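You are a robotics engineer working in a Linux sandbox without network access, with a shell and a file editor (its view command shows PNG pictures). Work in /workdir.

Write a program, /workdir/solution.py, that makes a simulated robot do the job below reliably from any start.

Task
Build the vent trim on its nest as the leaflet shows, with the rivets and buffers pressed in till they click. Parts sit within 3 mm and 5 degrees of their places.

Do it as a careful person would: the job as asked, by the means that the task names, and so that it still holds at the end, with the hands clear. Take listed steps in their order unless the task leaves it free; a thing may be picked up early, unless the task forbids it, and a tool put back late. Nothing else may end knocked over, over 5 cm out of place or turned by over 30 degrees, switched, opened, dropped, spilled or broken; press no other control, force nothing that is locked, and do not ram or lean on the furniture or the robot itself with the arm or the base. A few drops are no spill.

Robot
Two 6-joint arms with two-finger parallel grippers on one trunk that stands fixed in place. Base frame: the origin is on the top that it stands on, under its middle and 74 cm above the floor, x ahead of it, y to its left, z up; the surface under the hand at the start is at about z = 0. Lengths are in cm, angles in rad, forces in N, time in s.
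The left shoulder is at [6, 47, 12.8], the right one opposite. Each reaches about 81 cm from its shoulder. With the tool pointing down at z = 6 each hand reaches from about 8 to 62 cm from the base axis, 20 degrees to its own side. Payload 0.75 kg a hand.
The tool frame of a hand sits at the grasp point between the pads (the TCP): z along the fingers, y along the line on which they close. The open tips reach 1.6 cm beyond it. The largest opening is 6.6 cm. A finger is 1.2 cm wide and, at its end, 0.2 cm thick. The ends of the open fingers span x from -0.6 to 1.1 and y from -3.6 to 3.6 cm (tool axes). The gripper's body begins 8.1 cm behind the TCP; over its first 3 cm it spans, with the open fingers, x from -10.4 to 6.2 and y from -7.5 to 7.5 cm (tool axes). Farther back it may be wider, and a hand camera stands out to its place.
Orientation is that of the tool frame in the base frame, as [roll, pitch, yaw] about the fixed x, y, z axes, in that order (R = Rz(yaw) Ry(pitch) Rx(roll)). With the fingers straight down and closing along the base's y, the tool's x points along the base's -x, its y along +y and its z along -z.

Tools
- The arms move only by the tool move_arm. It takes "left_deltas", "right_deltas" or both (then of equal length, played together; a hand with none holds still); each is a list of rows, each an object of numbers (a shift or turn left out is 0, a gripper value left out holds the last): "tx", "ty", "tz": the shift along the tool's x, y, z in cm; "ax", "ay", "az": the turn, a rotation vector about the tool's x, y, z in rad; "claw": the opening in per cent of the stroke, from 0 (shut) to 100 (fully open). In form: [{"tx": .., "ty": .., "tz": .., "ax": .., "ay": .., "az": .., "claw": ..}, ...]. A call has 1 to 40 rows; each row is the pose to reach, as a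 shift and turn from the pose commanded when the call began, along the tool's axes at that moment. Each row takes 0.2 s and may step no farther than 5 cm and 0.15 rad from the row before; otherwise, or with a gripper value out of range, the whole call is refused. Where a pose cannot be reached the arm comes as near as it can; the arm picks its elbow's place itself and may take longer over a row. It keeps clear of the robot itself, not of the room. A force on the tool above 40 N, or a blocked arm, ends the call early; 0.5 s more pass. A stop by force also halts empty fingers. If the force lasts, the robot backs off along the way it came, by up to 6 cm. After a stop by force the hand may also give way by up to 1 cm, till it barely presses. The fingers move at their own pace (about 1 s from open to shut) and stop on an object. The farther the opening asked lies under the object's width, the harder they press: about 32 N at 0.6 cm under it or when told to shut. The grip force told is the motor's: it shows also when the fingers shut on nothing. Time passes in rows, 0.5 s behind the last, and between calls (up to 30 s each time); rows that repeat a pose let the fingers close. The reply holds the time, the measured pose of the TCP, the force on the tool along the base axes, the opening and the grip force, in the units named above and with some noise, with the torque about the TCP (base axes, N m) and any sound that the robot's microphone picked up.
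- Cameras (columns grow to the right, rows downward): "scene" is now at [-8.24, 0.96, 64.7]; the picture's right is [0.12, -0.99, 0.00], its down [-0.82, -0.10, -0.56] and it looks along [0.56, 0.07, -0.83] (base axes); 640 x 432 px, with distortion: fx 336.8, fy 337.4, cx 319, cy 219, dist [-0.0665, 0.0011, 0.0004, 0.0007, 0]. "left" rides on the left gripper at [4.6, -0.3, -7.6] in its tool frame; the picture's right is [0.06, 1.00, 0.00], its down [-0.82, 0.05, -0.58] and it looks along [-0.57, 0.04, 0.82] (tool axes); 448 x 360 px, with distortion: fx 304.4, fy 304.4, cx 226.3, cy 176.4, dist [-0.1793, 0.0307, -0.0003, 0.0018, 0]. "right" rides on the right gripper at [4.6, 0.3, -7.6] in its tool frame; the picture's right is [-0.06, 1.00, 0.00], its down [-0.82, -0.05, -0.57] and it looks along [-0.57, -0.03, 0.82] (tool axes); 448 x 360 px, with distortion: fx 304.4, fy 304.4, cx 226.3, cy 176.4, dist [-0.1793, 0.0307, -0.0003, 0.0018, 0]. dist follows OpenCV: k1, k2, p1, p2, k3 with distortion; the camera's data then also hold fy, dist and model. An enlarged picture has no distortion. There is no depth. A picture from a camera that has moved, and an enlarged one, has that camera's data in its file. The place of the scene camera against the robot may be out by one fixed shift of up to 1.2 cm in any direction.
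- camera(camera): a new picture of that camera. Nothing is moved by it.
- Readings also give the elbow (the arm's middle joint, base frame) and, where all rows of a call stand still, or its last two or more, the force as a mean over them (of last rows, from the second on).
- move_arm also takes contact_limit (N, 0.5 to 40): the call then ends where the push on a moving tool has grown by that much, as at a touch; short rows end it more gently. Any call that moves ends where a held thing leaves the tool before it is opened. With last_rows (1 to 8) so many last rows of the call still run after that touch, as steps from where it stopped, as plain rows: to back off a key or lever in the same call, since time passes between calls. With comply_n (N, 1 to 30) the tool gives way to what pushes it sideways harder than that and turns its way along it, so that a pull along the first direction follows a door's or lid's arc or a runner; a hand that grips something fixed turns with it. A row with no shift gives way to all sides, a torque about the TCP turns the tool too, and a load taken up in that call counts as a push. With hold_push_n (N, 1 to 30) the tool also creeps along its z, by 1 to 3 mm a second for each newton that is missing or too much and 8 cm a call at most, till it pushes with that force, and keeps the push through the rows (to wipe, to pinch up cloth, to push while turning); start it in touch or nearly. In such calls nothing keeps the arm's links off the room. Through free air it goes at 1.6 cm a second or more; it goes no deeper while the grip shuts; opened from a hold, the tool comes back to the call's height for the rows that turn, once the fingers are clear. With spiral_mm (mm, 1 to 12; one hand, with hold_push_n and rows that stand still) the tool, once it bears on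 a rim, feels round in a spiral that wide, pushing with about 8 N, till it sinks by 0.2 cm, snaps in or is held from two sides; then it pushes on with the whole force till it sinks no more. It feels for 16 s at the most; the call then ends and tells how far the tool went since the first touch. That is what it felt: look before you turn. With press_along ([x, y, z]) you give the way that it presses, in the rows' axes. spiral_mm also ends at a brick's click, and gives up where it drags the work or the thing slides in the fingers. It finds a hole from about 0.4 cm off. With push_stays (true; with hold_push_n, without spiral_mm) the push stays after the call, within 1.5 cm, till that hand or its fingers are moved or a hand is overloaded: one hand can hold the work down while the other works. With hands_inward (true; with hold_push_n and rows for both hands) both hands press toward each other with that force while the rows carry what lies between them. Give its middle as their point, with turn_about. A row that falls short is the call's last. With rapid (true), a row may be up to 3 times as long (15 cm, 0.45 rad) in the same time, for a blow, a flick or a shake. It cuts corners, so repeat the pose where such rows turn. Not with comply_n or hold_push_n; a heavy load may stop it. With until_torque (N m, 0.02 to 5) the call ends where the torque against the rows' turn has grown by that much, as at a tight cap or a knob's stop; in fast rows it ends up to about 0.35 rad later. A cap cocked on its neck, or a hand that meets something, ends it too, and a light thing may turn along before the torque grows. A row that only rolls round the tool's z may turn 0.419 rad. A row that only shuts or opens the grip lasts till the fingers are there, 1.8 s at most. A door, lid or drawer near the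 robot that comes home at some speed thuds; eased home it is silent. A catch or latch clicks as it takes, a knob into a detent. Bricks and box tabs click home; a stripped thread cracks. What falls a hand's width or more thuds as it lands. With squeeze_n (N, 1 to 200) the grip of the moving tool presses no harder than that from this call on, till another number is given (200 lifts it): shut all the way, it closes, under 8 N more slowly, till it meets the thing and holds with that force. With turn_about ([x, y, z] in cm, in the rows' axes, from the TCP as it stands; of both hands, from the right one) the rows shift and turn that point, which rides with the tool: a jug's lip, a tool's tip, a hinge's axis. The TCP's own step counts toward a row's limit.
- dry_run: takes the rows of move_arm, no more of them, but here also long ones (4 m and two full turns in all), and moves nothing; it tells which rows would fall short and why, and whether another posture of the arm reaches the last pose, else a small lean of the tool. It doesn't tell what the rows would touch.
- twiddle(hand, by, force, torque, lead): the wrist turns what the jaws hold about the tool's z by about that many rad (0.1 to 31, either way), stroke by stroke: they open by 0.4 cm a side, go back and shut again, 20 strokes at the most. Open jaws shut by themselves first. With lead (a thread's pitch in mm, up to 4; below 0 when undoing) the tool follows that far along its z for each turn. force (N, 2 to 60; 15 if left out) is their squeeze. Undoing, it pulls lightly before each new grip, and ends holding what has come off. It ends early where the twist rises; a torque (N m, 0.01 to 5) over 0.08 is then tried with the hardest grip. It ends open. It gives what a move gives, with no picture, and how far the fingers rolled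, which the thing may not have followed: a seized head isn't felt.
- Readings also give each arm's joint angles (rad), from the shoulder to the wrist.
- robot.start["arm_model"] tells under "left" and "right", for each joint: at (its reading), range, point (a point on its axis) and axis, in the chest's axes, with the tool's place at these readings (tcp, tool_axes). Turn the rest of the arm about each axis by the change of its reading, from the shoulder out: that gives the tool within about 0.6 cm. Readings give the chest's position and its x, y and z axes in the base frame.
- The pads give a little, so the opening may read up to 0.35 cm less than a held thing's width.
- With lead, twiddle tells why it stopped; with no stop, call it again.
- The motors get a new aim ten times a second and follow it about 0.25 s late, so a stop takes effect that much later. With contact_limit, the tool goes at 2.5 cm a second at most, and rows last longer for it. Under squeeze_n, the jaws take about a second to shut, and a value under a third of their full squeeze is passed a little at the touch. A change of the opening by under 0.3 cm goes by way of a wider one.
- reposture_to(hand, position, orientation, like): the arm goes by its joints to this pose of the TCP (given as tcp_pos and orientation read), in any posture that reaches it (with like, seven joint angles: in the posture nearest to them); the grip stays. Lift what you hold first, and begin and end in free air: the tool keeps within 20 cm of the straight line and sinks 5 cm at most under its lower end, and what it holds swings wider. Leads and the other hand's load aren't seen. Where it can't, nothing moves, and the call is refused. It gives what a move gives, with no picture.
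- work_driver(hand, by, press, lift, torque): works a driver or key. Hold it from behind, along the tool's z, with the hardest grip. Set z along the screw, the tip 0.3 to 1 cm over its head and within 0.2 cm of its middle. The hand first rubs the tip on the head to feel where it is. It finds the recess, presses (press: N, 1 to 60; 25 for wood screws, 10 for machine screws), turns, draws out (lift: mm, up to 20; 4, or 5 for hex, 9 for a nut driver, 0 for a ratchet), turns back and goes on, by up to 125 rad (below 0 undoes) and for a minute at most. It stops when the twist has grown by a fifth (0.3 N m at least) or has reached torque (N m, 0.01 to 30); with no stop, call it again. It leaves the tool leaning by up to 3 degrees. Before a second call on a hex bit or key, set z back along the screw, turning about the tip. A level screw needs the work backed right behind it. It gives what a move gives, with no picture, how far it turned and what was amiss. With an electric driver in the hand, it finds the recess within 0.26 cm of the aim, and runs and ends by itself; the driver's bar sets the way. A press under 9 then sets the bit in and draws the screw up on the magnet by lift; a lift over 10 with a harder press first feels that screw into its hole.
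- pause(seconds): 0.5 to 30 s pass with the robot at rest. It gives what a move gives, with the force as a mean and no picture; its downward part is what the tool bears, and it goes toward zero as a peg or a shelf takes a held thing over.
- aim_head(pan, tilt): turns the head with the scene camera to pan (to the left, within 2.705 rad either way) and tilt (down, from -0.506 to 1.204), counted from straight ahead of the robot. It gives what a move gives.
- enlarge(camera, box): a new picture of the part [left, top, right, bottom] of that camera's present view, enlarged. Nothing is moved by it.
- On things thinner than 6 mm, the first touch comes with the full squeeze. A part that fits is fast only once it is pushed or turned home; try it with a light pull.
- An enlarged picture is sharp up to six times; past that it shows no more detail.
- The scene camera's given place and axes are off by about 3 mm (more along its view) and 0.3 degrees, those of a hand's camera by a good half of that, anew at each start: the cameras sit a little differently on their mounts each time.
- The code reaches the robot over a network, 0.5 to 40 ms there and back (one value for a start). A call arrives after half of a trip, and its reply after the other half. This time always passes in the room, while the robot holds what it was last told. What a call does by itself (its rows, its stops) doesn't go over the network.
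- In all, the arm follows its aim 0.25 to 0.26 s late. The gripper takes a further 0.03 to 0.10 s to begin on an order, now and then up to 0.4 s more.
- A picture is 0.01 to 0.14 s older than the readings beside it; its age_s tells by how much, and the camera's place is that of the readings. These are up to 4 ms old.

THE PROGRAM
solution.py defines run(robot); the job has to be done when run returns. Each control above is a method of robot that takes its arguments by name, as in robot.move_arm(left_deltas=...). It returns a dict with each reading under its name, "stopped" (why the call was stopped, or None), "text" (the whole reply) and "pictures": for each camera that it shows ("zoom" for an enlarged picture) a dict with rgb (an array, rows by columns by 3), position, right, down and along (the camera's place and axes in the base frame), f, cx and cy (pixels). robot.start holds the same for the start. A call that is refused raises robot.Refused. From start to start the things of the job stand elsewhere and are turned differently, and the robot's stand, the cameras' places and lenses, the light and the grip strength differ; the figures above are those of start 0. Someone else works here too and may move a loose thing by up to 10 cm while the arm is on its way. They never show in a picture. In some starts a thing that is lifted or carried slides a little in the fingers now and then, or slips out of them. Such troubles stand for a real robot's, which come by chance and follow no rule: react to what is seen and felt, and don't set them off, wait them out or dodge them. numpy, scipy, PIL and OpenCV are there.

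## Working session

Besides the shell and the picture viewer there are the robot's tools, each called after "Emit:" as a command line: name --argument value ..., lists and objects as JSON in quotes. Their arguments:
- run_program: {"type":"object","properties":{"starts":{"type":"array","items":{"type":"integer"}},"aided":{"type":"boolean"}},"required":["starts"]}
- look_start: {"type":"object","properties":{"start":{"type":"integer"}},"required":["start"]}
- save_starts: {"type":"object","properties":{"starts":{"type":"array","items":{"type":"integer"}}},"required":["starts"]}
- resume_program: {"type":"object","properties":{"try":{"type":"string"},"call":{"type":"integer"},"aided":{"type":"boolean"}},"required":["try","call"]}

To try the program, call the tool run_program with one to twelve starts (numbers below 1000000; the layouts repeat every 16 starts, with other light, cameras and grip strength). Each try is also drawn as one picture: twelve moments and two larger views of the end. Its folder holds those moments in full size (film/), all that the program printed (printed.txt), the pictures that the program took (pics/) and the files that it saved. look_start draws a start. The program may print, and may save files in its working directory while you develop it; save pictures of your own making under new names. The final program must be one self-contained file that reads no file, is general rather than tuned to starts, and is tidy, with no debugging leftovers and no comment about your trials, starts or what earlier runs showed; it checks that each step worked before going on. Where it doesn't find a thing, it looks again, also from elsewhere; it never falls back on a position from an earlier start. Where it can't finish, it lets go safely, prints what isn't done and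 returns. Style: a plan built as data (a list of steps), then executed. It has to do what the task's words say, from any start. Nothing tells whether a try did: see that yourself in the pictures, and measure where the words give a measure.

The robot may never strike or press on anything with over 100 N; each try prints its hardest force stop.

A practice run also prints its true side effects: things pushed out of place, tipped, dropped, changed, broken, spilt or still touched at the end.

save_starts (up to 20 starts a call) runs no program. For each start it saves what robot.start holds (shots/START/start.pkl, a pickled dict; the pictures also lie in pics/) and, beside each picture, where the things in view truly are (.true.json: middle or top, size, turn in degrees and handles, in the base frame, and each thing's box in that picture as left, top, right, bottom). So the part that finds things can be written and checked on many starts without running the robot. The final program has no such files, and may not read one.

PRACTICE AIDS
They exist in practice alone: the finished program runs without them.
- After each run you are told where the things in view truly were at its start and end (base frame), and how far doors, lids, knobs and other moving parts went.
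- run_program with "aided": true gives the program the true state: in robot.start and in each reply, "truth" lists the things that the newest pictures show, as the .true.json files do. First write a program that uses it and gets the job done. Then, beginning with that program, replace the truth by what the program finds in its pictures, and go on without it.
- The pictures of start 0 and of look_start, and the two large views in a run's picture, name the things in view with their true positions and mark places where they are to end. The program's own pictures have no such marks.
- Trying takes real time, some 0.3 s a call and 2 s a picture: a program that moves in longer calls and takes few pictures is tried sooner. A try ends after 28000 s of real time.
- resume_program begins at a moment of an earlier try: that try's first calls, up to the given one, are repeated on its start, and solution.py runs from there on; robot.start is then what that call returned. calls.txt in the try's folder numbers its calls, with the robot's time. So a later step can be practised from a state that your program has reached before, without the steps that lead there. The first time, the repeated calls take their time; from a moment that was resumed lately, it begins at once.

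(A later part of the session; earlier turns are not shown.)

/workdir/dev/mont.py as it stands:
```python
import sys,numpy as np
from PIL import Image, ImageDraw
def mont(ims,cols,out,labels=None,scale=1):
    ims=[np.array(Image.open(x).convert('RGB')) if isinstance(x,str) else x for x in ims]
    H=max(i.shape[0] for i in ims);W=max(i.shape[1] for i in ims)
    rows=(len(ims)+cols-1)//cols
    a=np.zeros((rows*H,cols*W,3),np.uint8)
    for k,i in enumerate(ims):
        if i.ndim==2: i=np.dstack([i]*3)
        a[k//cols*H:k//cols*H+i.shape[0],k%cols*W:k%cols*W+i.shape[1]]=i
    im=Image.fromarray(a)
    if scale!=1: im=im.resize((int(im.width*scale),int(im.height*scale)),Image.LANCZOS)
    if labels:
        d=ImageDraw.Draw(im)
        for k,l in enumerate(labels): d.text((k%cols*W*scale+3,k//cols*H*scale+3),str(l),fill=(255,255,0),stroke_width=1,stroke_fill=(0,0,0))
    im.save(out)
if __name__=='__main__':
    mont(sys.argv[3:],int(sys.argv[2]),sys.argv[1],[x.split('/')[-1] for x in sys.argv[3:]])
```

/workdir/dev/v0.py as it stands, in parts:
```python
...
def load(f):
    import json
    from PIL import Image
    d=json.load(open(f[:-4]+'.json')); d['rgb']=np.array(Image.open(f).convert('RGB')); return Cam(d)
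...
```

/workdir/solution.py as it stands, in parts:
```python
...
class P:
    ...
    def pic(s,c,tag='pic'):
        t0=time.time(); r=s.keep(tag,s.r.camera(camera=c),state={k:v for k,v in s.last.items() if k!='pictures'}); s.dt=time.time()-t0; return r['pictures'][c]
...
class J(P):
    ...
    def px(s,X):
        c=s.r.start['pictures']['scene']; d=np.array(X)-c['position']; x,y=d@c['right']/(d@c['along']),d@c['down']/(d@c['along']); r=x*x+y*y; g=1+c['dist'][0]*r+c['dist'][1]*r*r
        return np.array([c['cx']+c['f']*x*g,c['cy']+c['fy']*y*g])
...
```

View /tmp/a.png

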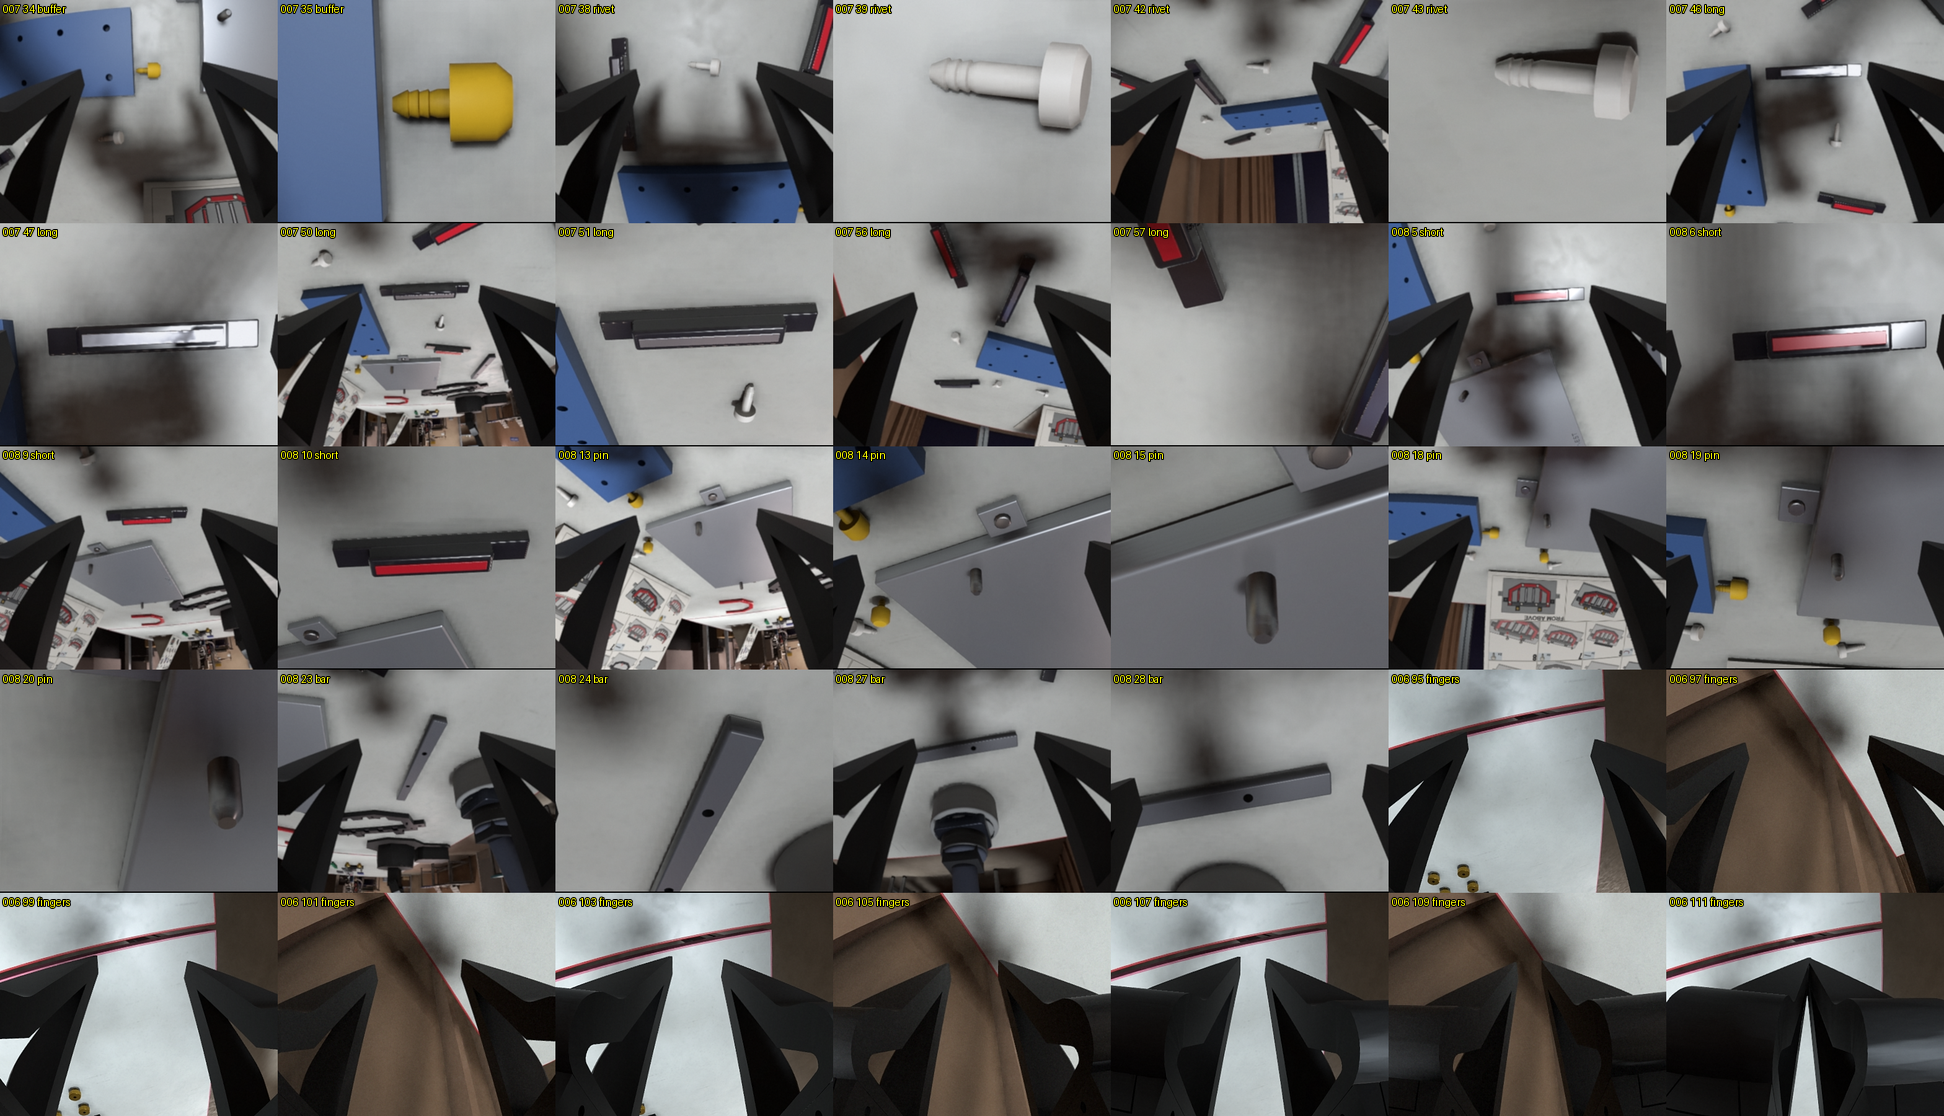

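```bash
mkdir -p /workdir/dev/src; cd /workdir/dev/src
cat > a_base.py <<'E'
"""Builds the vent trim on its nest.

Parts are found and followed by fitting their outlines to the pictures. One Kalman filter
holds their poses together with the errors of the arms and cameras, so every picture also
calibrates the robot. Lengths are in cm, angles in rad and forces in N; a pose is a 4x4 matrix.
"""
from collections import namedtuple
from functools import cached_property
from itertools import product

import cv2
import numpy as np
from scipy import ndimage
from scipy.linalg import block_diag
from scipy.spatial import ConvexHull, cKDTree

# ------------------------------------------------------------------ poses

X, Y, Z = range(3)
UP = np.array([0.0, 0.0, 1.0])


def shift(x=0.0, y=0.0, z=0.0):
    pose = np.tile(np.eye(4), np.broadcast(x, y, z).shape + (1, 1))
    pose[..., X, 3], pose[..., Y, 3], pose[..., Z, 3] = x, y, z
    return pose


def turn(axis, angle):
    pose = np.tile(np.eye(4), np.shape(angle) + (1, 1))
    i, j = (axis + 1) % 3, (axis + 2) % 3
    pose[..., i, i] = pose[..., j, j] = np.cos(angle)
    pose[..., j, i], pose[..., i, j] = np.sin(angle), -np.sin(angle)
    return pose


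def from_twist(twist):
    """The pose for a shift and a rotation vector, given as six numbers."""
    pose = np.eye(4)
    pose[:3, :3], pose[:3, 3] = cv2.Rodrigues(np.array(twist[3:], float))[0], twist[:3]
    return pose


def to_twist(pose):
    return np.concatenate([pose[:3, 3], cv2.Rodrigues(pose[:3, :3].copy())[0].ravel()])


def between(a, b):
    """Pose b as seen from pose a."""
    return np.linalg.inv(a) @ b


def apply(pose, points):
    return np.atleast_2d(points) @ np.swapaxes(pose[..., :3, :3], -1, -2) + pose[..., None, :3, 3]


def length(vectors):
    return np.linalg.norm(vectors, axis=-1)


def unit(vectors):
    return vectors / (length(vectors)[..., None] + 1e-12)


def tilt_of(pose):
    return np.arccos(np.clip(pose[..., Z, Z], -1, 1))


def heading(vector):
    return np.arctan2(vector[..., Y], vector[..., X])


# ------------------------------------------------------------------ arm kinematics

SHOULDER = {"left": np.array([6.0, 47.0, 12.8]), "right": np.array([6.0, -47.0, 12.8])}
UPPER_ARM, ELBOW_OFFSET, FOREARM, HAND = 30.0, 5.955, 30.0, 19.98
JOINT_AXES = (Z, Y, Y, Z, Y, Z)
JOINT_LOW = np.array([-2.6, -1.5, 0.24, -2.6, 0.25, -2.95])
JOINT_HIGH = np.array([2.6, 1.19, 3.0, 2.6, 2.13, 2.95])


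def joint_frames(side, joints):
    """The frames of the six joints; the last one is the tool's."""
    links = (SHOULDER[side], 0, (ELBOW_OFFSET, 0, UPPER_ARM), (0, 0, FOREARM), 0, (0, 0, HAND))
    frames = [np.eye(4)]
    for i, (axis, link) in enumerate(zip(JOINT_AXES, links)):
        step = turn(axis, joints[..., i])
        step[..., :3, 3] = link
        frames.append(frames[-1] @ step)
    return frames[1:]


def tool_pose(side, joints):
    return joint_frames(side, joints)[-1]


def tool_jacobian(side, joints, point=None):
    """Shift of a point on the tool and turn of the tool for each joint, in base axes."""
    frames = joint_frames(side, joints)
    point = frames[-1][:3, 3] if point is None else point
    axes = np.array([frame[:3, axis] for frame, axis in zip(frames, JOINT_AXES)])
    return np.c_[np.cross(axes, point - np.array(frames)[:, :3, 3]), axes].T


def joints_for(side, pose):
    """Elbow-up joint angles for tool poses; NaN where they are out of reach."""
    wrist = pose[..., :3, 3] - HAND * pose[..., :3, Z] - SHOULDER[side]
    out, up, span = length(wrist[..., :2]), wrist[..., Z], length(wrist)
    upper = np.hypot(UPPER_ARM, ELBOW_OFFSET)
    cosine = (upper ** 2 + span ** 2 - FOREARM ** 2) / (2 * upper * span)
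    lean = np.arctan2(out, up) - np.arccos(np.where(np.abs(cosine) <= 1, cosine, np.nan))
    forearm = np.arctan2(out - upper * np.sin(lean), up - upper * np.cos(lean))
    waist, shoulder = heading(wrist), lean - np.arctan2(ELBOW_OFFSET, UPPER_ARM)
    rest = np.swapaxes(turn(Z, waist) @ turn(Y, forearm), -1, -2) @ pose
    return np.stack([waist, shoulder, forearm - shoulder, heading(rest[..., Z]), tilt_of(rest),
                     np.arctan2(rest[..., Z, Y], -rest[..., Z, X])], -1)


def joint_margin(joints):
    return np.nan_to_num(np.minimum(joints - JOINT_LOW, JOINT_HIGH - joints).min(-1), nan=-1.0)
E
cat > b_shapes.py <<'E'
# ------------------------------------------------------------------ shapes

EDGE_STEP = 0.07


def edge_samples(start, end, face_a, face_b):
    """Rows of (point, tangent, normal of one face, normal of the other) along an edge."""
    start, end = np.array(start, float), np.array(end, float)
    count = max(1, round(length(end - start) / EDGE_STEP))
    rows = np.tile([start, unit(end - start), face_a, face_b], (count, 1, 1))
    rows[:, 0] += (end - start) * ((np.arange(count) + 0.5) / count)[:, None]
    return rows


class Shape:
    """A solid, known by its edges and by a test for points inside it."""

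    def __init__(self, edges, fillet=0.0):
        self.edges, self.fillet = np.concatenate(edges), fillet
        self.low, self.high = self.edges[:, 0].min(0), self.edges[:, 0].max(0)
        self.corners = np.array(list(product(*zip(self.low, self.high))))

    def inside(self, points):
        raise NotImplementedError

    @cached_property
    def cloud(self):
        """Points that fill the solid."""
        axes = [np.linspace(low + 0.04, high - 0.04, int((high - low) / 0.25) + 2)
                for low, high in zip(self.low, self.high)]
        points = np.stack(np.meshgrid(*axes), -1).reshape(-1, 3)
        return np.r_[points[self.inside(points)], self.edges[::5, 0]]

    def hides(self, points, eye):
        """Which of the points lie behind the solid, seen from the eye."""
        ray = eye - points + 1e-9
        limits = (np.array([self.low, self.high])[:, None] - points) / ray
        enter, leave = limits.min(0).max(1).clip(0, 1), limits.max(0).min(1).clip(0, 1)
        hidden = leave > enter
        steps = np.linspace(enter[hidden], leave[hidden], 24)[..., None]
        hidden[hidden] = self.inside(points[hidden] + steps * ray[hidden]).any(0)
        return hidden

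    def outline(self, eye):
        """Points, tangents, outward normals and weights of the edges turned to the eye."""
        point, tangent, face_a, face_b = np.swapaxes(self.edges, 0, 1)
        ray = eye - point
        sees_a, sees_b = (ray * face_a).sum(1) > 0, (ray * face_b).sum(1) > 0
        flatness = (face_a * face_b).sum(1)
        rim = sees_a != sees_b
        weight = rim + (sees_a & sees_b) * np.select([flatness > 0.9999, flatness < 0.8], [1, 0.3])
        outward = unit(np.cross(ray, tangent))
        outward *= np.sign((outward * (face_a + face_b)).sum(1))[:, None]
        outward = np.where(rim[:, None], outward, unit(face_a + face_b))
        rounding = self.fillet * (np.abs(flatness) < 0.1)
        point = point + rounding[:, None] * (outward - face_a - face_b)
        return [column[weight > 0] for column in (point, tangent, outward, weight)]


class Turned(Shape):
    """A body of revolution about z; the profile lists (z, radius) from the bottom up."""

    def __init__(self, profile):
        self.profile = np.array(profile, float)
        corners = np.array([(radius, 0, z) for z, radius in profile], float)
        faces = [-UP, *unit(np.cross([0, 1, 0], np.diff(corners, axis=0))), UP]
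        sides = 48
        half = turn(Z, np.pi / sides)[:3, :3]
        edges = []
        for i, corner in enumerate(corners):
            count = round(2 * np.pi * corner[X] / EDGE_STEP)
            edges.append(self.around(np.array([[corner, (0, 1, 0), faces[i], faces[i + 1]]]), count))
            if i and corner[Z] > corners[i - 1, Z]:
                flank = edge_samples(corners[i - 1], corner, half @ faces[i], half.T @ faces[i])
                edges.append(self.around(flank, sides))
        super().__init__(edges)

    @staticmethod
    def around(rows, count):
        return np.concatenate([rows @ turn(Z, 2 * np.pi * i / count)[:3, :3] for i in range(count)])

    def inside(self, points):
        return length(points[..., :2]) < np.interp(points[..., Z], *self.profile.T, left=0, right=0)


class Plate(Shape):
    """A flat-bottomed part. Each layer sets the height within a polygon; later ones prevail."""
    CELL = 0.025

    def __init__(self, layers, fillet=0.0, stripes=(), pins=()):
        corners = np.concatenate([polygon for polygon, _ in layers])
        self.origin = corners.min(0) - 0.5
        self.heights = np.zeros(self.cell(corners.max(0) + 0.5)[::-1], np.float32)
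        for polygon, height in layers:
            cv2.fillPoly(self.heights, [self.cell(np.array(polygon))], height)
        edges = []
        for polygon, _ in layers:
            for start, end in self.sides(polygon, 0.0):
                edges += self.wall_edges(start, end) + self.wall_edges(end, start)
        for polygon, height in stripes:
            edges += [edge_samples(start, end, UP, UP) for start, end in self.sides(polygon, height)]
        for (x, y), pin in pins:
            edges.append(pin.edges + np.outer([1, 0, 0, 0], [x, y, 0]))
            cv2.fillPoly(self.heights, [self.cell(disc(x, y, pin.high[X] / 2))], pin.high[Z])
        super().__init__(edges, fillet)

    @staticmethod
    def sides(polygon, height):
        corners = np.c_[np.array(polygon), np.full(len(polygon), height)]
        return zip(corners, np.roll(corners, -1, 0))

    def wall_edges(self, start, end):
        normal = unit(np.cross(end - start, UP))
        top = edge_samples(start, end, normal, UP)
        inner, outer = (self.height(top[:, 0] + side * normal) for side in (-0.05, 0.05))
        foot = edge_samples(start, end, normal, -UP)[(inner > 0) & (outer == 0)]
        top[:, 0, Z] = inner
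        return [top[inner > outer], foot]

    def cell(self, points):
        return np.rint((points[..., :2] - self.origin) / self.CELL).astype(np.int32)

    def height(self, points):
        cells = self.cell(points).clip(0, np.array(self.heights.shape[::-1]) - 1)
        return self.heights[cells[..., Y], cells[..., X]]

    def inside(self, points):
        return (points[..., Z] > 0) & (points[..., Z] < self.height(points))


class Blocks(Shape):
    """Convex solids, each given by its corners."""

    def __init__(self, *blocks):
        self.hulls = [ConvexHull(corners) for corners in blocks]
        edges = []
        for hull in self.hulls:
            normals = hull.equations[:, :3]
            for i, neighbours in enumerate(hull.neighbors):
                for j in neighbours[neighbours > i]:
                    if normals[i] @ normals[j] < 0.99:
                        ends = hull.points[np.intersect1d(hull.simplices[i], hull.simplices[j])]
                        edges.append(edge_samples(*ends, normals[i], normals[j]))
        super().__init__(edges)

    def inside(self, points):
        return np.any([(points @ hull.equations[:, :3].T + hull.equations[:, 3] < 0).all(-1)
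                       for hull in self.hulls], 0)


def box(x0, x1, y0, y1):
    return np.array([(x0, y0), (x1, y0), (x1, y1), (x0, y1)], float)


def disc(x, y, radius):
    angles = np.arange(32) * np.pi / 16
    return np.c_[x + radius * np.cos(angles), y + radius * np.sin(angles)]


def mirrored(*points):
    """The points and, in reverse order, their mirror images in x."""
    return np.array([*points, *[(-x, y) for x, y in points[::-1]]], float)


def holes(centres, radius=0.31):
    return [(disc(x, y, radius), 0.0) for x, y in centres]
E
cat > c_parts.py <<'E'
# ------------------------------------------------------------------ the parts

NEST_TOP, CARRIER_TOP, POCKET_FLOOR, COVER_TOP = 1.0, 1.2, 0.6, 1.1
NEST_PINS = mirrored((12.7, 2.27))
RIM_HOLES = mirrored((10.3, 4.65), (4.0, -4.95))
BAR_HOLES = mirrored((4.0, 0.0))
TAB_HOLES = mirrored((6.0, 6.5))


def nest_shape():
    pin = Turned([(NEST_TOP, 0.35), (2.6, 0.35), (2.9, 0.18)])
    return Plate([(box(-16.6, 16.6, -2.1, 0.1), 0.5), (box(-14.4, 14.4, -9.2, 9.2), NEST_TOP)],
                 pins=[(centre, pin) for centre in NEST_PINS])


def carrier_shape():
    pin = Turned([(CARRIER_TOP, 0.25), (1.6, 0.25), (1.8, 0.13)])
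    layers = [(mirrored((11.4, 5.0), (11.4, -3.6), (5.0, -7.6)), CARRIER_TOP),
              (box(-14.0, 14.0, 0.8, 3.0), CARRIER_TOP)]
    layers += [(box(x - 1.1, x + 1.1, 4.5, 7.6), CARRIER_TOP) for x in (-6, 6)]
    layers += [(box(x - 0.75, x + 0.75, near, 4.15), POCKET_FLOOR)
               for x, near in mirrored((2, -6.55), (6, -5.55))]
    layers += [(mirrored((9.2, 2.8), (9.2, -2.35), (4.4, -5.4)), 0.0)]
    layers += holes(mirrored((10.3, 3.3), (4.0, 3.9), (4.0, -6.3))) + holes(TAB_HOLES)
    layers += holes(mirrored((12.7, 1.9)), 0.4)
    return Plate(layers, pins=[(centre, pin) for centre in mirrored((8.0, 3.9), (10.3, -1.1))])


def rim_shape():
    band = np.r_[mirrored((11.1, 5.9), (11.1, -2.05), (4.9, -5.9)),
                 mirrored((-9.5, 5.9), (-9.5, -1.17), (-4.45, -4.3))]
    return Plate([(band, COVER_TOP)] + holes(RIM_HOLES))


def bar_shape():
    return Plate([(box(-9.2, 9.2, -0.8, 0.8), COVER_TOP)] + holes(BAR_HOLES))


def vane_shape(half):
    return Plate([(box(-0.7, 0.7, -half, half), 0.6), (box(-0.7, 0.7, 1.6 - half, half - 1.6), 1.5)],
                 stripes=[(box(-0.35, 0.35, 1.9 - half, half - 1.9), 1.5)])


def holder_shape():
    return Plate([(box(-9, 9, -4, 4), 1.6)] + holes(product((-6.75, -2.25, 2.25, 6.75), (-2.25, 2.25)), 0.33))


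def rivet_shape():
    return Turned([(-2.1, 0.15), (-1.88, 0.28), (0, 0.28), (0, 0.7), (0.55, 0.7), (0.7, 0.55)])


def buffer_shape():
    return Turned([(-1.1, 0.15), (-0.88, 0.28), (0, 0.28), (0, 0.75), (0.9, 0.75), (1.2, 0.52)])
E
cat > d_vision.py <<'E'
# ------------------------------------------------------------------ fitting shapes to pictures

Fit = namedtuple("Fit", "twist information support seen")


class Picture:
    """A picture with its lens model; points are given in the camera's frame."""

    def __init__(self, data):
        self.rgb = np.asarray(data["rgb"], np.float32)
        self.size = np.array(self.rgb.shape[1::-1])
        self.focal = np.array([data["f"], data.get("fy", data["f"])])
        self.centre = np.array([data["cx"], data["cy"]])
        self.distortion = np.array(data.get("dist", np.zeros(5)), float)
        left, _, right = np.linalg.svd(np.c_[data["right"], data["down"], data["along"]])
        self.read_pose = shift(*data["position"])
        self.read_pose[:3, :3] = left @ right

    def project(self, points):
        flat = points[..., :2] / np.maximum(points[..., 2:], 1e-3)
        square = np.minimum((flat ** 2).sum(-1, keepdims=True), 2.5)
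        k1, k2, p1, p2 = self.distortion[:4]
        scale = 1 + k1 * square + k2 * square ** 2 + 2 * flat.clip(-2, 2) @ [[p2], [p1]]
        return (flat * scale + square * [p2, p1]) * self.focal + self.centre

    def rays(self, pixels):
        flat = ((np.array(pixels, float) - self.centre) / self.focal).reshape(-1, 1, 2)
        flat = cv2.undistortPoints(flat, np.eye(3), self.distortion).reshape(-1, 2)
        return np.c_[flat, np.ones(len(flat))]

    def shows(self, pixels, border=4):
        return ((pixels > border) & (pixels < self.size - 1 - border)).all(-1)

    @cached_property
    def smooth(self):
        return cv2.GaussianBlur(self.rgb, (0, 0), 0.9)

    @cached_property
    def grain(self):
        """The brightness slope that noise alone gives."""
        return 0.15 + 1.5 * np.median(np.abs(self.smooth[:, 2:] - self.smooth[:, :-2])[::3, ::3]) / 2

    @cached_property
    def edge_map(self):
        """Thin sharp edges; the two channels hold twice the angle of their normal."""
        def slopes(image):
            return (cv2.Sobel(image, -1, 1, 0) + 1j * cv2.Sobel(image, -1, 0, 1)) / 8

        fine = (slopes(self.smooth) ** 2).mean(-1)
        wide = np.abs((slopes(cv2.GaussianBlur(self.rgb, (0, 0), 3.0)) ** 2).mean(-1))
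        slope = np.sqrt(fine)
        strength = (np.abs(slope) - 1.15 * np.sqrt(wide)) / self.grain
        thin = cv2.Canny(np.int16(50 * slope.real), np.int16(50 * slope.imag),
                         75 * self.grain, 125 * self.grain, L2gradient=True) > 0
        edges = thin * np.clip(strength / 2.5 - 0.2, 0, 1) * fine / (np.abs(fine) + 1e-9)
        return np.dstack([edges.real, edges.imag]).astype(np.float32)

    def nearest_edges(self, pixels, normals, reach):
        """Offset along each normal to the best edge within reach, and how clear that edge is."""
        steps = np.arange(-np.ceil(reach.max()) - 6, np.ceil(reach.max()) + 7)
        lines = pixels[:, None] + steps[:, None] * normals[:, None]
        along = normals[:, None, ::-1] * [1, -1]
        profile = np.mean([sample(self.smooth, lines + side * along) for side in (-2, 0, 2)], 0)
        slope = length(profile[:, 5:-3] - profile[:, 3:-5]) / (2 * np.sqrt(3))
        wide = length(profile[:, 8:] - profile[:, :-8]) / (8 * np.sqrt(3))
        before, peak, after = slope[:, :-2], slope[:, 1:-1], slope[:, 2:]
        strength = np.maximum(peak - 1.15 * wide[:, 1:-1], 0) / self.grain * ((peak > before) & (peak >= after))
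        offset = steps[5:-5] + 0.5 * (after - before) / np.maximum(2 * peak - before - after, 1e-6)
        merit = np.sqrt(strength) * np.exp(-(offset / reach[:, None]) ** 2)
        best = np.arange(len(pixels)), merit.argmax(1)
        return offset[best].clip(steps[0], steps[-1]), np.clip(strength[best] / 1.2 - 0.4, 0, 1)


def sample(image, pixels):
    return cv2.remap(image, pixels.astype(np.float32), None, cv2.INTER_LINEAR, borderMode=cv2.BORDER_REPLICATE)


class Contour:
    """The visible outline of a shape in a picture, and how a small twist of the shape moves it."""
    MOST_POINTS = 450

    def __init__(self, picture, shape, pose, hidden):
        eye = np.linalg.inv(pose)[:3, 3]
        point, tangent, outward, weight = shape.outline(eye)
        keep = np.flatnonzero(picture.shows(picture.project(apply(pose, point))))
        stride = max(1, round(len(keep) / self.MOST_POINTS))
        keep = keep[::stride]
        clear = point[keep] + 0.06 * outward[keep] + 0.25 * unit(eye - point[keep])
        keep = keep[~(shape.hides(clear, eye) | hidden(apply(pose, point[keep])))]
        point, self.weight = point[keep], weight[keep]
        self.seen = self.weight.sum() * stride * EDGE_STEP
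        self.pixels = picture.project(apply(pose, point))
        moves = [tangent[keep], *np.eye(3), *[np.cross(axis, point) for axis in np.eye(3)]]
        flows = np.stack([picture.project(apply(pose, point + 1e-3 * move)) - self.pixels for move in moves], -1) * 1e3
        self.normals, self.flow = unit(flows[:, ::-1, 0] * [1, -1]), flows[..., 1:]
        self.slope = np.einsum("ni,nij->nj", self.normals, self.flow)
        self.noise = np.hypot(0.45, 0.018 * picture.focal[0] / length(eye - point))

    def stiffness(self):
        """The mean square of the outline's shift in pixels, as a quadratic form of the twist."""
        return self.slope.T @ (self.weight[:, None] * self.slope) / self.weight.sum()


def rough_twist(picture, contour, spread):
    """The twist within the spread that lays the contour on edges best, by an annealed random search."""
    random = np.random.default_rng(0)
    prior, stiffness = np.linalg.inv(spread), contour.stiffness()
    few = slice(None, None, 1 + len(contour.pixels) // 250)
    pixels, flow, weight = contour.pixels[few], contour.flow[few], contour.weight[few]
    angle = 2 * heading(contour.normals[few])
    wanted = np.c_[np.cos(angle), np.sin(angle)].astype(np.float32)
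    finest = max(1.3, 1.3 * np.median(contour.noise))
    widest = np.clip(0.3 * np.sqrt(np.trace(stiffness @ spread)), finest, 3 * finest + 3)
    twists = random.normal(size=(1500, 6)) @ np.linalg.cholesky(spread).T * np.linspace(0, 1.8, 1500)[:, None] ** 0.5
    for blur in np.geomspace(widest, finest, 4):
        field = cv2.GaussianBlur(picture.edge_map, (0, 0), blur) * np.float32(2.5 * blur)
        for step in (0.8, 0.5, 0.3):
            places = pixels + (twists @ flow.reshape(-1, 6).T).reshape(len(twists), -1, 2)
            match = np.einsum("tni,ni->tn", sample(field, places), wanted).clip(0, 1) @ weight / weight.sum()
            best = twists[np.argsort(0.004 * ((twists @ prior) * twists).sum(1) - match)[:40]]
            scatter = np.linalg.cholesky(np.linalg.inv(4 * prior + stiffness / (step * blur) ** 2))
            twists = np.r_[best, np.repeat(best, 7, 0) + random.normal(size=(280, 6)) @ scatter.T]
    return twists[0]


def fit_shape(picture, shape, pose, spread, hidden):
    """Fits a shape, expected at a pose in the camera's frame with a covariance, to the picture."""
    twist, prior = np.zeros(6), np.linalg.inv(spread)
    contour = Contour(picture, shape, pose, hidden)
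    if len(contour.pixels) >= 15 and np.trace(contour.stiffness() @ spread) > np.median(contour.noise) ** 2:
        twist = rough_twist(picture, contour, spread)
    for reach in (5.0, 3.5, 3.0):
        contour = Contour(picture, shape, pose @ from_twist(twist), hidden)
        if len(contour.pixels) < 15:
            return Fit(twist, np.zeros((6, 6)), 0.0, 0.0)
        offset, clarity = picture.nearest_edges(contour.pixels, contour.normals, reach * contour.noise)
        independent = np.clip(contour.seen / 0.4, 4, 25) / contour.weight.sum()
        for _ in range(4):
            agreement = clarity * np.exp(-(offset / (0.8 * reach * contour.noise)) ** 2)
            weighted = contour.slope.T * (independent * contour.weight * agreement / contour.noise ** 2)
            information = weighted @ contour.slope
            step = np.linalg.solve(information + prior, weighted @ offset - prior @ twist)
            twist, offset = twist + step, offset - contour.slope @ step
    return Fit(twist, information, np.average(agreement, weights=contour.weight ** 2), contour.seen)
E
cat > e_belief.py <<'E'
# ------------------------------------------------------------------ what is known, and how well


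class Belief:
    """A Kalman filter over all unknown errors. A frame is anything with pose() and unknowns()."""

    def __init__(self):
        self.mean, self.covariance = np.zeros(0), np.zeros((0, 0))

    def add(self, sigma):
        first = len(self.mean)
        self.mean = np.r_[self.mean, np.zeros(len(sigma))]
        self.covariance = block_diag(self.covariance, np.diag(np.square(sigma)))
        return np.arange(first, len(self.mean))

    def relate(self, base, frame):
        """The frame's pose in the base frame, and its twist for a change of each unknown."""
        poses = base.pose(), frame.pose()
        pose, slope = between(*poses), np.zeros((6, len(self.mean)))
        for which, moved in enumerate((base, frame)):
            for i in moved.unknowns():
                self.mean[i] += 1e-3
                nudged = (moved.pose(), poses[1]) if which == 0 else (poses[0], moved.pose())
                self.mean[i] -= 1e-3
                change = between(pose, between(*nudged))
                spin = (change - change.T)[[2, 0, 1], [1, 2, 0]] / 2
                slope[:, i] += np.r_[change[:3, 3], spin] * 1e3
        return pose, slope

    def spread(self, slope):
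        return slope @ self.covariance @ slope.T

    def update(self, slope, spread, fit):
        """Takes in a fit that was made with this spread as its prior."""
        gain = self.covariance @ slope.T @ np.linalg.inv(spread)
        remaining = np.linalg.inv(np.linalg.inv(spread) + fit.information)
        self.mean += gain @ fit.twist
        self.covariance -= gain @ (spread - remaining) @ gain.T
        self.covariance = (self.covariance + self.covariance.T) / 2

    def redefine(self, index, slope):
        """Makes these unknowns zero-mean errors that follow the present ones by the given slope."""
        change = np.eye(len(self.mean))
        change[index] = slope
        self.mean[index], self.covariance = 0, change @ self.covariance @ change.T

    def loosen(self, index, covariance):
        self.covariance[np.ix_(index, index)] += covariance

    def fade(self, index, kept, sigma):
        self.mean[index] *= kept
        self.covariance[index] *= kept
        self.covariance[:, index] *= kept
        self.loosen(index, np.diag(np.square(sigma)) * (1 - kept ** 2))


class Frame:
    """A frame given by a function for its pose and the unknowns which that function reads."""

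    def __init__(self, pose, index=()):
        self.pose, self.index = pose, index

    def unknowns(self):
        return self.index


TABLE = Frame(shift)


def adjoint(pose):
    """Turns a twist given in the pose's own frame into the same motion in the outer frame."""
    rotation = pose[:3, :3]
    return np.block([[rotation, np.cross(pose[:3, 3], rotation.T).T], [np.zeros((3, 3)), rotation]])


class Body:
    """A thing whose pose is followed; it rests on the table, on another body or in a hand."""

    def __init__(self, belief, kind):
        self.belief, self.kind, self.shape = belief, kind, kind.shape
        self.index = belief.add(np.zeros(6))
        self.parent, self.anchor = TABLE, np.eye(4)

    def local_pose(self):
        return self.anchor @ from_twist(self.belief.mean[self.index])

    def pose(self):
        return self.parent.pose() @ self.local_pose()

    def unknowns(self):
        return [*self.parent.unknowns(), *self.index]

    def set(self, parent, local_pose):
        self.parent, self.anchor = parent, local_pose
        self.belief.redefine(self.index, 0)

    def hand_to(self, parent):
        self.anchor, slope = self.belief.relate(parent, self)
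        self.parent = parent
        self.belief.redefine(self.index, slope)

    def loosen(self, sigma, axes=None):
        """Allows for a shift and turn of unknown size along the given axes (else level ones at the body)."""
        pose = self.pose()
        carry = adjoint(between(pose, shift(*pose[:3, 3]) if axes is None else axes))
        self.belief.loosen(self.index, carry @ np.diag(np.square(sigma)) @ carry.T)
E
cd ..; cat > build.py <<'E'
import glob,sys
def source(extra=()):
    return '\n\n'.join(open(f).read() for f in sorted(glob.glob('/workdir/dev/src/*.py'))+list(extra))
if __name__=='__main__':
    s=source(sys.argv[1:]); compile(s,'solution.py','exec'); open('/workdir/solution.py','w').write(s); print(s.count('\n'),'lines')
E
cat > lib.py <<'E'
import sys,glob,pickle,time,json
sys.path.insert(0,'/workdir/dev')
for _f in sorted(glob.glob('/workdir/dev/src/*.py')): exec(compile(open(_f).read(),_f,'exec'))
from mont import mont
np.set_printoptions(precision=3,suppress=True,linewidth=200)
def draw(pic,cons,k=1,g=.7):
    im=(255*(pic.rgb/255)**g).astype('u1'); im=cv2.resize(im,None,fx=k,fy=k,interpolation=cv2.INTER_CUBIC)
    for c,col in cons:
        for (u,v),w in zip((c.pixels+.5)*k-.5,c.weight):
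            u,v=int(round(u)),int(round(v))
            im[v:v+1+(k>1),u:u+1+(k>1)]=col if w==1 else (0,200,255)
    return im
def log(run): return pickle.load(open('/workdir/runs/%s/log.pkl'%run,'rb'))
def read_pose(r,h):
    a=r[h+'_orientation']; return shift(*r[h+'_tcp_pos'])@turn(Z,a[2])@turn(Y,a[1])@turn(X,a[0])
E
python3 - <<'E'
import time; t=time.time()
from lib import *
for f in (nest_shape,carrier_shape,rim_shape,bar_shape,holder_shape,rivet_shape,buffer_shape):
    t=time.time(); s=f(); print(f.__name__,s.edges.shape,s.low,s.high,len(s.cloud),time.time()-t)
L=log('005_start2'); print([e['tag'] for e in L[:12]]); e=[e for e in L if e['tag']=='cal'][0]; print({k:v for k,v in e['r']['pictures']['right'].items() if k!='rgb'})
e=[e for e in L if 'zoom' in e['r'].get('pictures',{})][0]; print({k:v for k,v in e['r']['pictures']['zoom'].items() if k!='rgb'})
E
```

```text
nest_shape (5848, 4, 3) [-16.6  -9.2   0. ] [16.6  9.2  2.9] 45026 0.04895615577697754
carrier_shape (6916, 4, 3) [-14.   -7.6   0. ] [14.   7.6  1.8] 15064 0.1329786777496338
rim_shape (2498, 4, 3) [-11.1  -5.9   0. ] [11.1  5.9  1.1] 6704 0.04824948310852051
bar_shape (1272, 4, 3) [-9.2 -0.8  0. ] [9.2 0.8 1.1] 3783 0.022919654846191406
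holder_shape (1996, 4, 3) [-9. -4.  0.] [9.  4.  1.6] 20080 0.0861966609954834
rivet_shape (2254, 4, 3) [-0.7 -0.7 -2.1] [0.7 0.7 0.7] 592 0.0066869258880615234
buffer_shape (1924, 4, 3) [-0.75 -0.75 -1.1 ] [0.75 0.75 1.2 ] 649 0.006513357162475586
['start', 'go', 'go', 'pic', 'go', 'pause', 'cal', 'go', 'pause', 'cal', 'go', 'pause']
{'position': array([ 33.61, -35.45,  19.64]), 'right': array([-0.028,  0.918,  0.396]), 'down': array([ 0.915, -0.136,  0.381]), 'along': array([ 0.403,  0.373, -0.836]), 'f': 304.4, 'cx': 226.3, 'cy': 176.4, 'fy': 304.4, 'dist': array([-0.179,  0.031, -0.   ,  0.002,  0.   ]), 'model': 'radial', 'age_s': 0.026}Traceback (most recent call last):
  File "<stdin>", line 6, in <module>
IndexError: list index out of range
```

```bash
cd /workdir/dev; cat > t1.py <<'E'
from lib import *
Kd=namedtuple('Kd','shape')
FLEX=[.02]*3+[.001]*3
class A:
    def __init__(s,b,side):
        s.b=b;s.side=side;s.zeros=b.add([.025,.012,.012,.06,.06,.06]); s.base=b.add([.7,.7,.4]); s.mount=b.add([.2]*3+[.004]*3); s.flex=b.add(FLEX)
    def pose(s):
        m=s.b.mean; return shift(*m[s.base])@tool_pose(s.side,s.q+m[s.zeros])@from_twist(m[s.flex])
    def unknowns(s): return [*s.zeros,*s.base,*s.flex]
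    def at(s,st,pic):
        T=read_pose(st,s.side); s.q=joints_for(s.side,T); s.b.fade(s.flex,0.3,FLEX); M=between(T,pic.read_pose); s.M=M
        return Frame(lambda:s.pose()@M@from_twist(s.b.mean[s.mount]),[*s.unknowns(),*s.mount])
JIT=np.diag([.005]*3+[.0003]*3)**2
def observe(b,cam,pic,body,need=.4,hidden=lambda p:np.zeros(len(p),bool)):
    T,H=b.relate(cam,body); S=b.spread(H)+JIT
    f=fit_shape(pic,body.shape,T,S,hidden)
    if f.support>need: b.update(H,S,f)
    return f,Contour(pic,body.shape,T,hidden),Contour(pic,body.shape,T@from_twist(f.twist),hidden),f.twist@np.linalg.solve(S,f.twist)
if __name__=='__main__':
  out={}
  for run in ('005_start2','005_start13','005_start14','005_start18'):
    L=log(run); b=Belief(); a=A(b,'right'); t=[x for x in L[0]['r']['truth'] if x['name']=='rivet holder'][0]
    h=Body(b,Kd(holder_shape())); h.set(TABLE,shift(*t['centre'][:2])@turn(Z,np.radians(t['yaw']))); h.loosen([.1,.1,.005,.0003,.0003,.01])
    ims=[];lab=[];t0=time.time();pics=[];R=[]
    for e in L:
        if e['tag']!='cal': continue
        pic=Picture(e['r']['pictures']['right']); cam=a.at(e['state'],pic); pics.append(pic.rgb)
        if a.q[4]<.2: continue
        f,c0,c1,chi=observe(b,cam,pic,h,.3)
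        ims.append(draw(pic,[(c0,(255,0,0)),(c1,(0,255,0))])); lab.append('%.2f %.0f chi %.1f'%(f.support,f.seen,chi)); R.append((f.support,chi,length(f.twist[:3])))
    R=np.array(R); print(run,'%.1f s'%(time.time()-t0),b.mean[a.zeros]*1e3,b.mean[a.base],b.mean[a.mount]); print(' ',np.median(R,0),R[:8,2],R[8:].max(0),R[:,0].min())
    out[run]=(np.median(pics,0),np.percentile(pics,90,0),a.M@from_twist(b.mean[a.mount]),{k:v for k,v in [e for e in L if e['tag']=='cal'][0]['r']['pictures']['right'].items()})
    if run=='005_start2': mont(ims[:8],4,'/tmp/a.png',lab)
  pickle.dump(out,open('/tmp/fing.pkl','wb'))
E
python3 t1.py
```

```text
005_start2 4.5 s [ 15.971  -1.062  -7.53  -58.451 -37.507 -29.12 ] [-1.066  0.314 -0.199] [-0.054  0.171 -0.245 -0.005 -0.001 -0.001]
  [0.847 0.67  0.023] [0.995 0.171 0.012 0.061 0.033 0.034 0.034 0.024] [0.948 3.392 0.059] 0.628260591036176
005_start13 3.2 s [ 18.109  -1.702   4.219 -60.664 -10.177 -56.924] [-0.005  0.294  0.078] [ 0.093 -0.113  0.145 -0.004  0.    -0.   ]
  [0.837 0.526 0.021] [0.896 0.102 0.047 0.032 0.06  0.074 0.053 0.046] [0.945 2.996 0.061] 0.6264191493708676
005_start14 3.3 s [  9.686   0.571   1.088 -31.778  23.603  16.95 ] [0.566 0.11  0.034] [ 0.09   0.009 -0.055 -0.    -0.001 -0.001]
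  [0.879 0.37  0.017] [0.811 0.017 0.038 0.062 0.037 0.019 0.031 0.046] [0.971 4.291 0.112] 0.6271130618413729
005_start18 3.4 s [ 19.236  -1.768  -7.002 -59.347 -37.761 -28.829] [-1.025  0.216 -0.19 ] [-0.068 -0.063  0.133 -0.002  0.001  0.   ]
  [0.866 0.574 0.022] [1.165 0.087 0.049 0.022 0.014 0.054 0.035 0.081] [0.97  9.691 0.09 ] 0.6643818968801317
```

View /tmp/a.png

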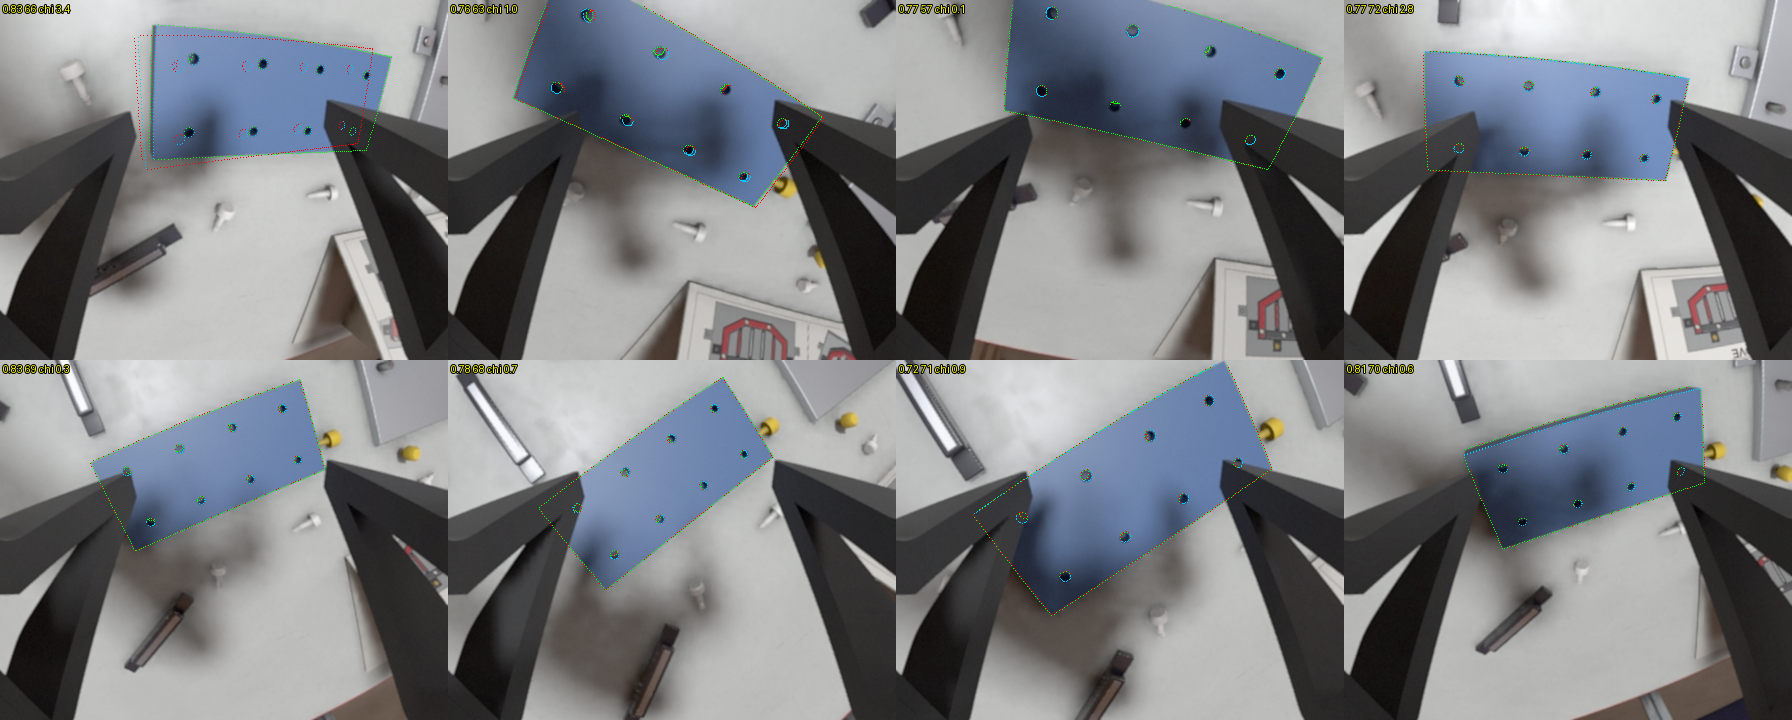

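```bash
cd /workdir/dev; cat > t2.py <<'E'
from lib import *
D=pickle.load(open('/tmp/fing.pkl','rb'))
ims=[]
for run,(med,p90,M,d) in D.items():
    im=(255*(med/255)**.55).astype('u1')
    if run in('005_start2',):
        ims+= [cv2.resize(im[90:200,60:170],None,fx=4,fy=4,interpolation=cv2.INTER_CUBIC),cv2.resize(im[80:190,300:410],None,fx=4,fy=4,interpolation=cv2.INTER_CUBIC)]
L=log('008_start2')
for e in L:
    if e['tag']=='grip' and e['r']['pictures']['zoom']['f']>1500: ims.append((255*(e['r']['pictures']['zoom']['rgb'][:,90:550]/255)**.55).astype('u1'))
L=log('006_start0')
F=[e for e in L if e['tag']=='fingers' and 'pictures' in e['r']]
for e in F[4:7:2]: ims.append((255*(list(e['r']['pictures'].values())[0]['rgb']/255)**.55).astype('u1')); print(e['state']['left_width'],e['state']['right_width'])
mont(ims,4,'/tmp/a.png')
E
python3 t2.py
```

```text
2.59 4.61
1.3 2.59
```

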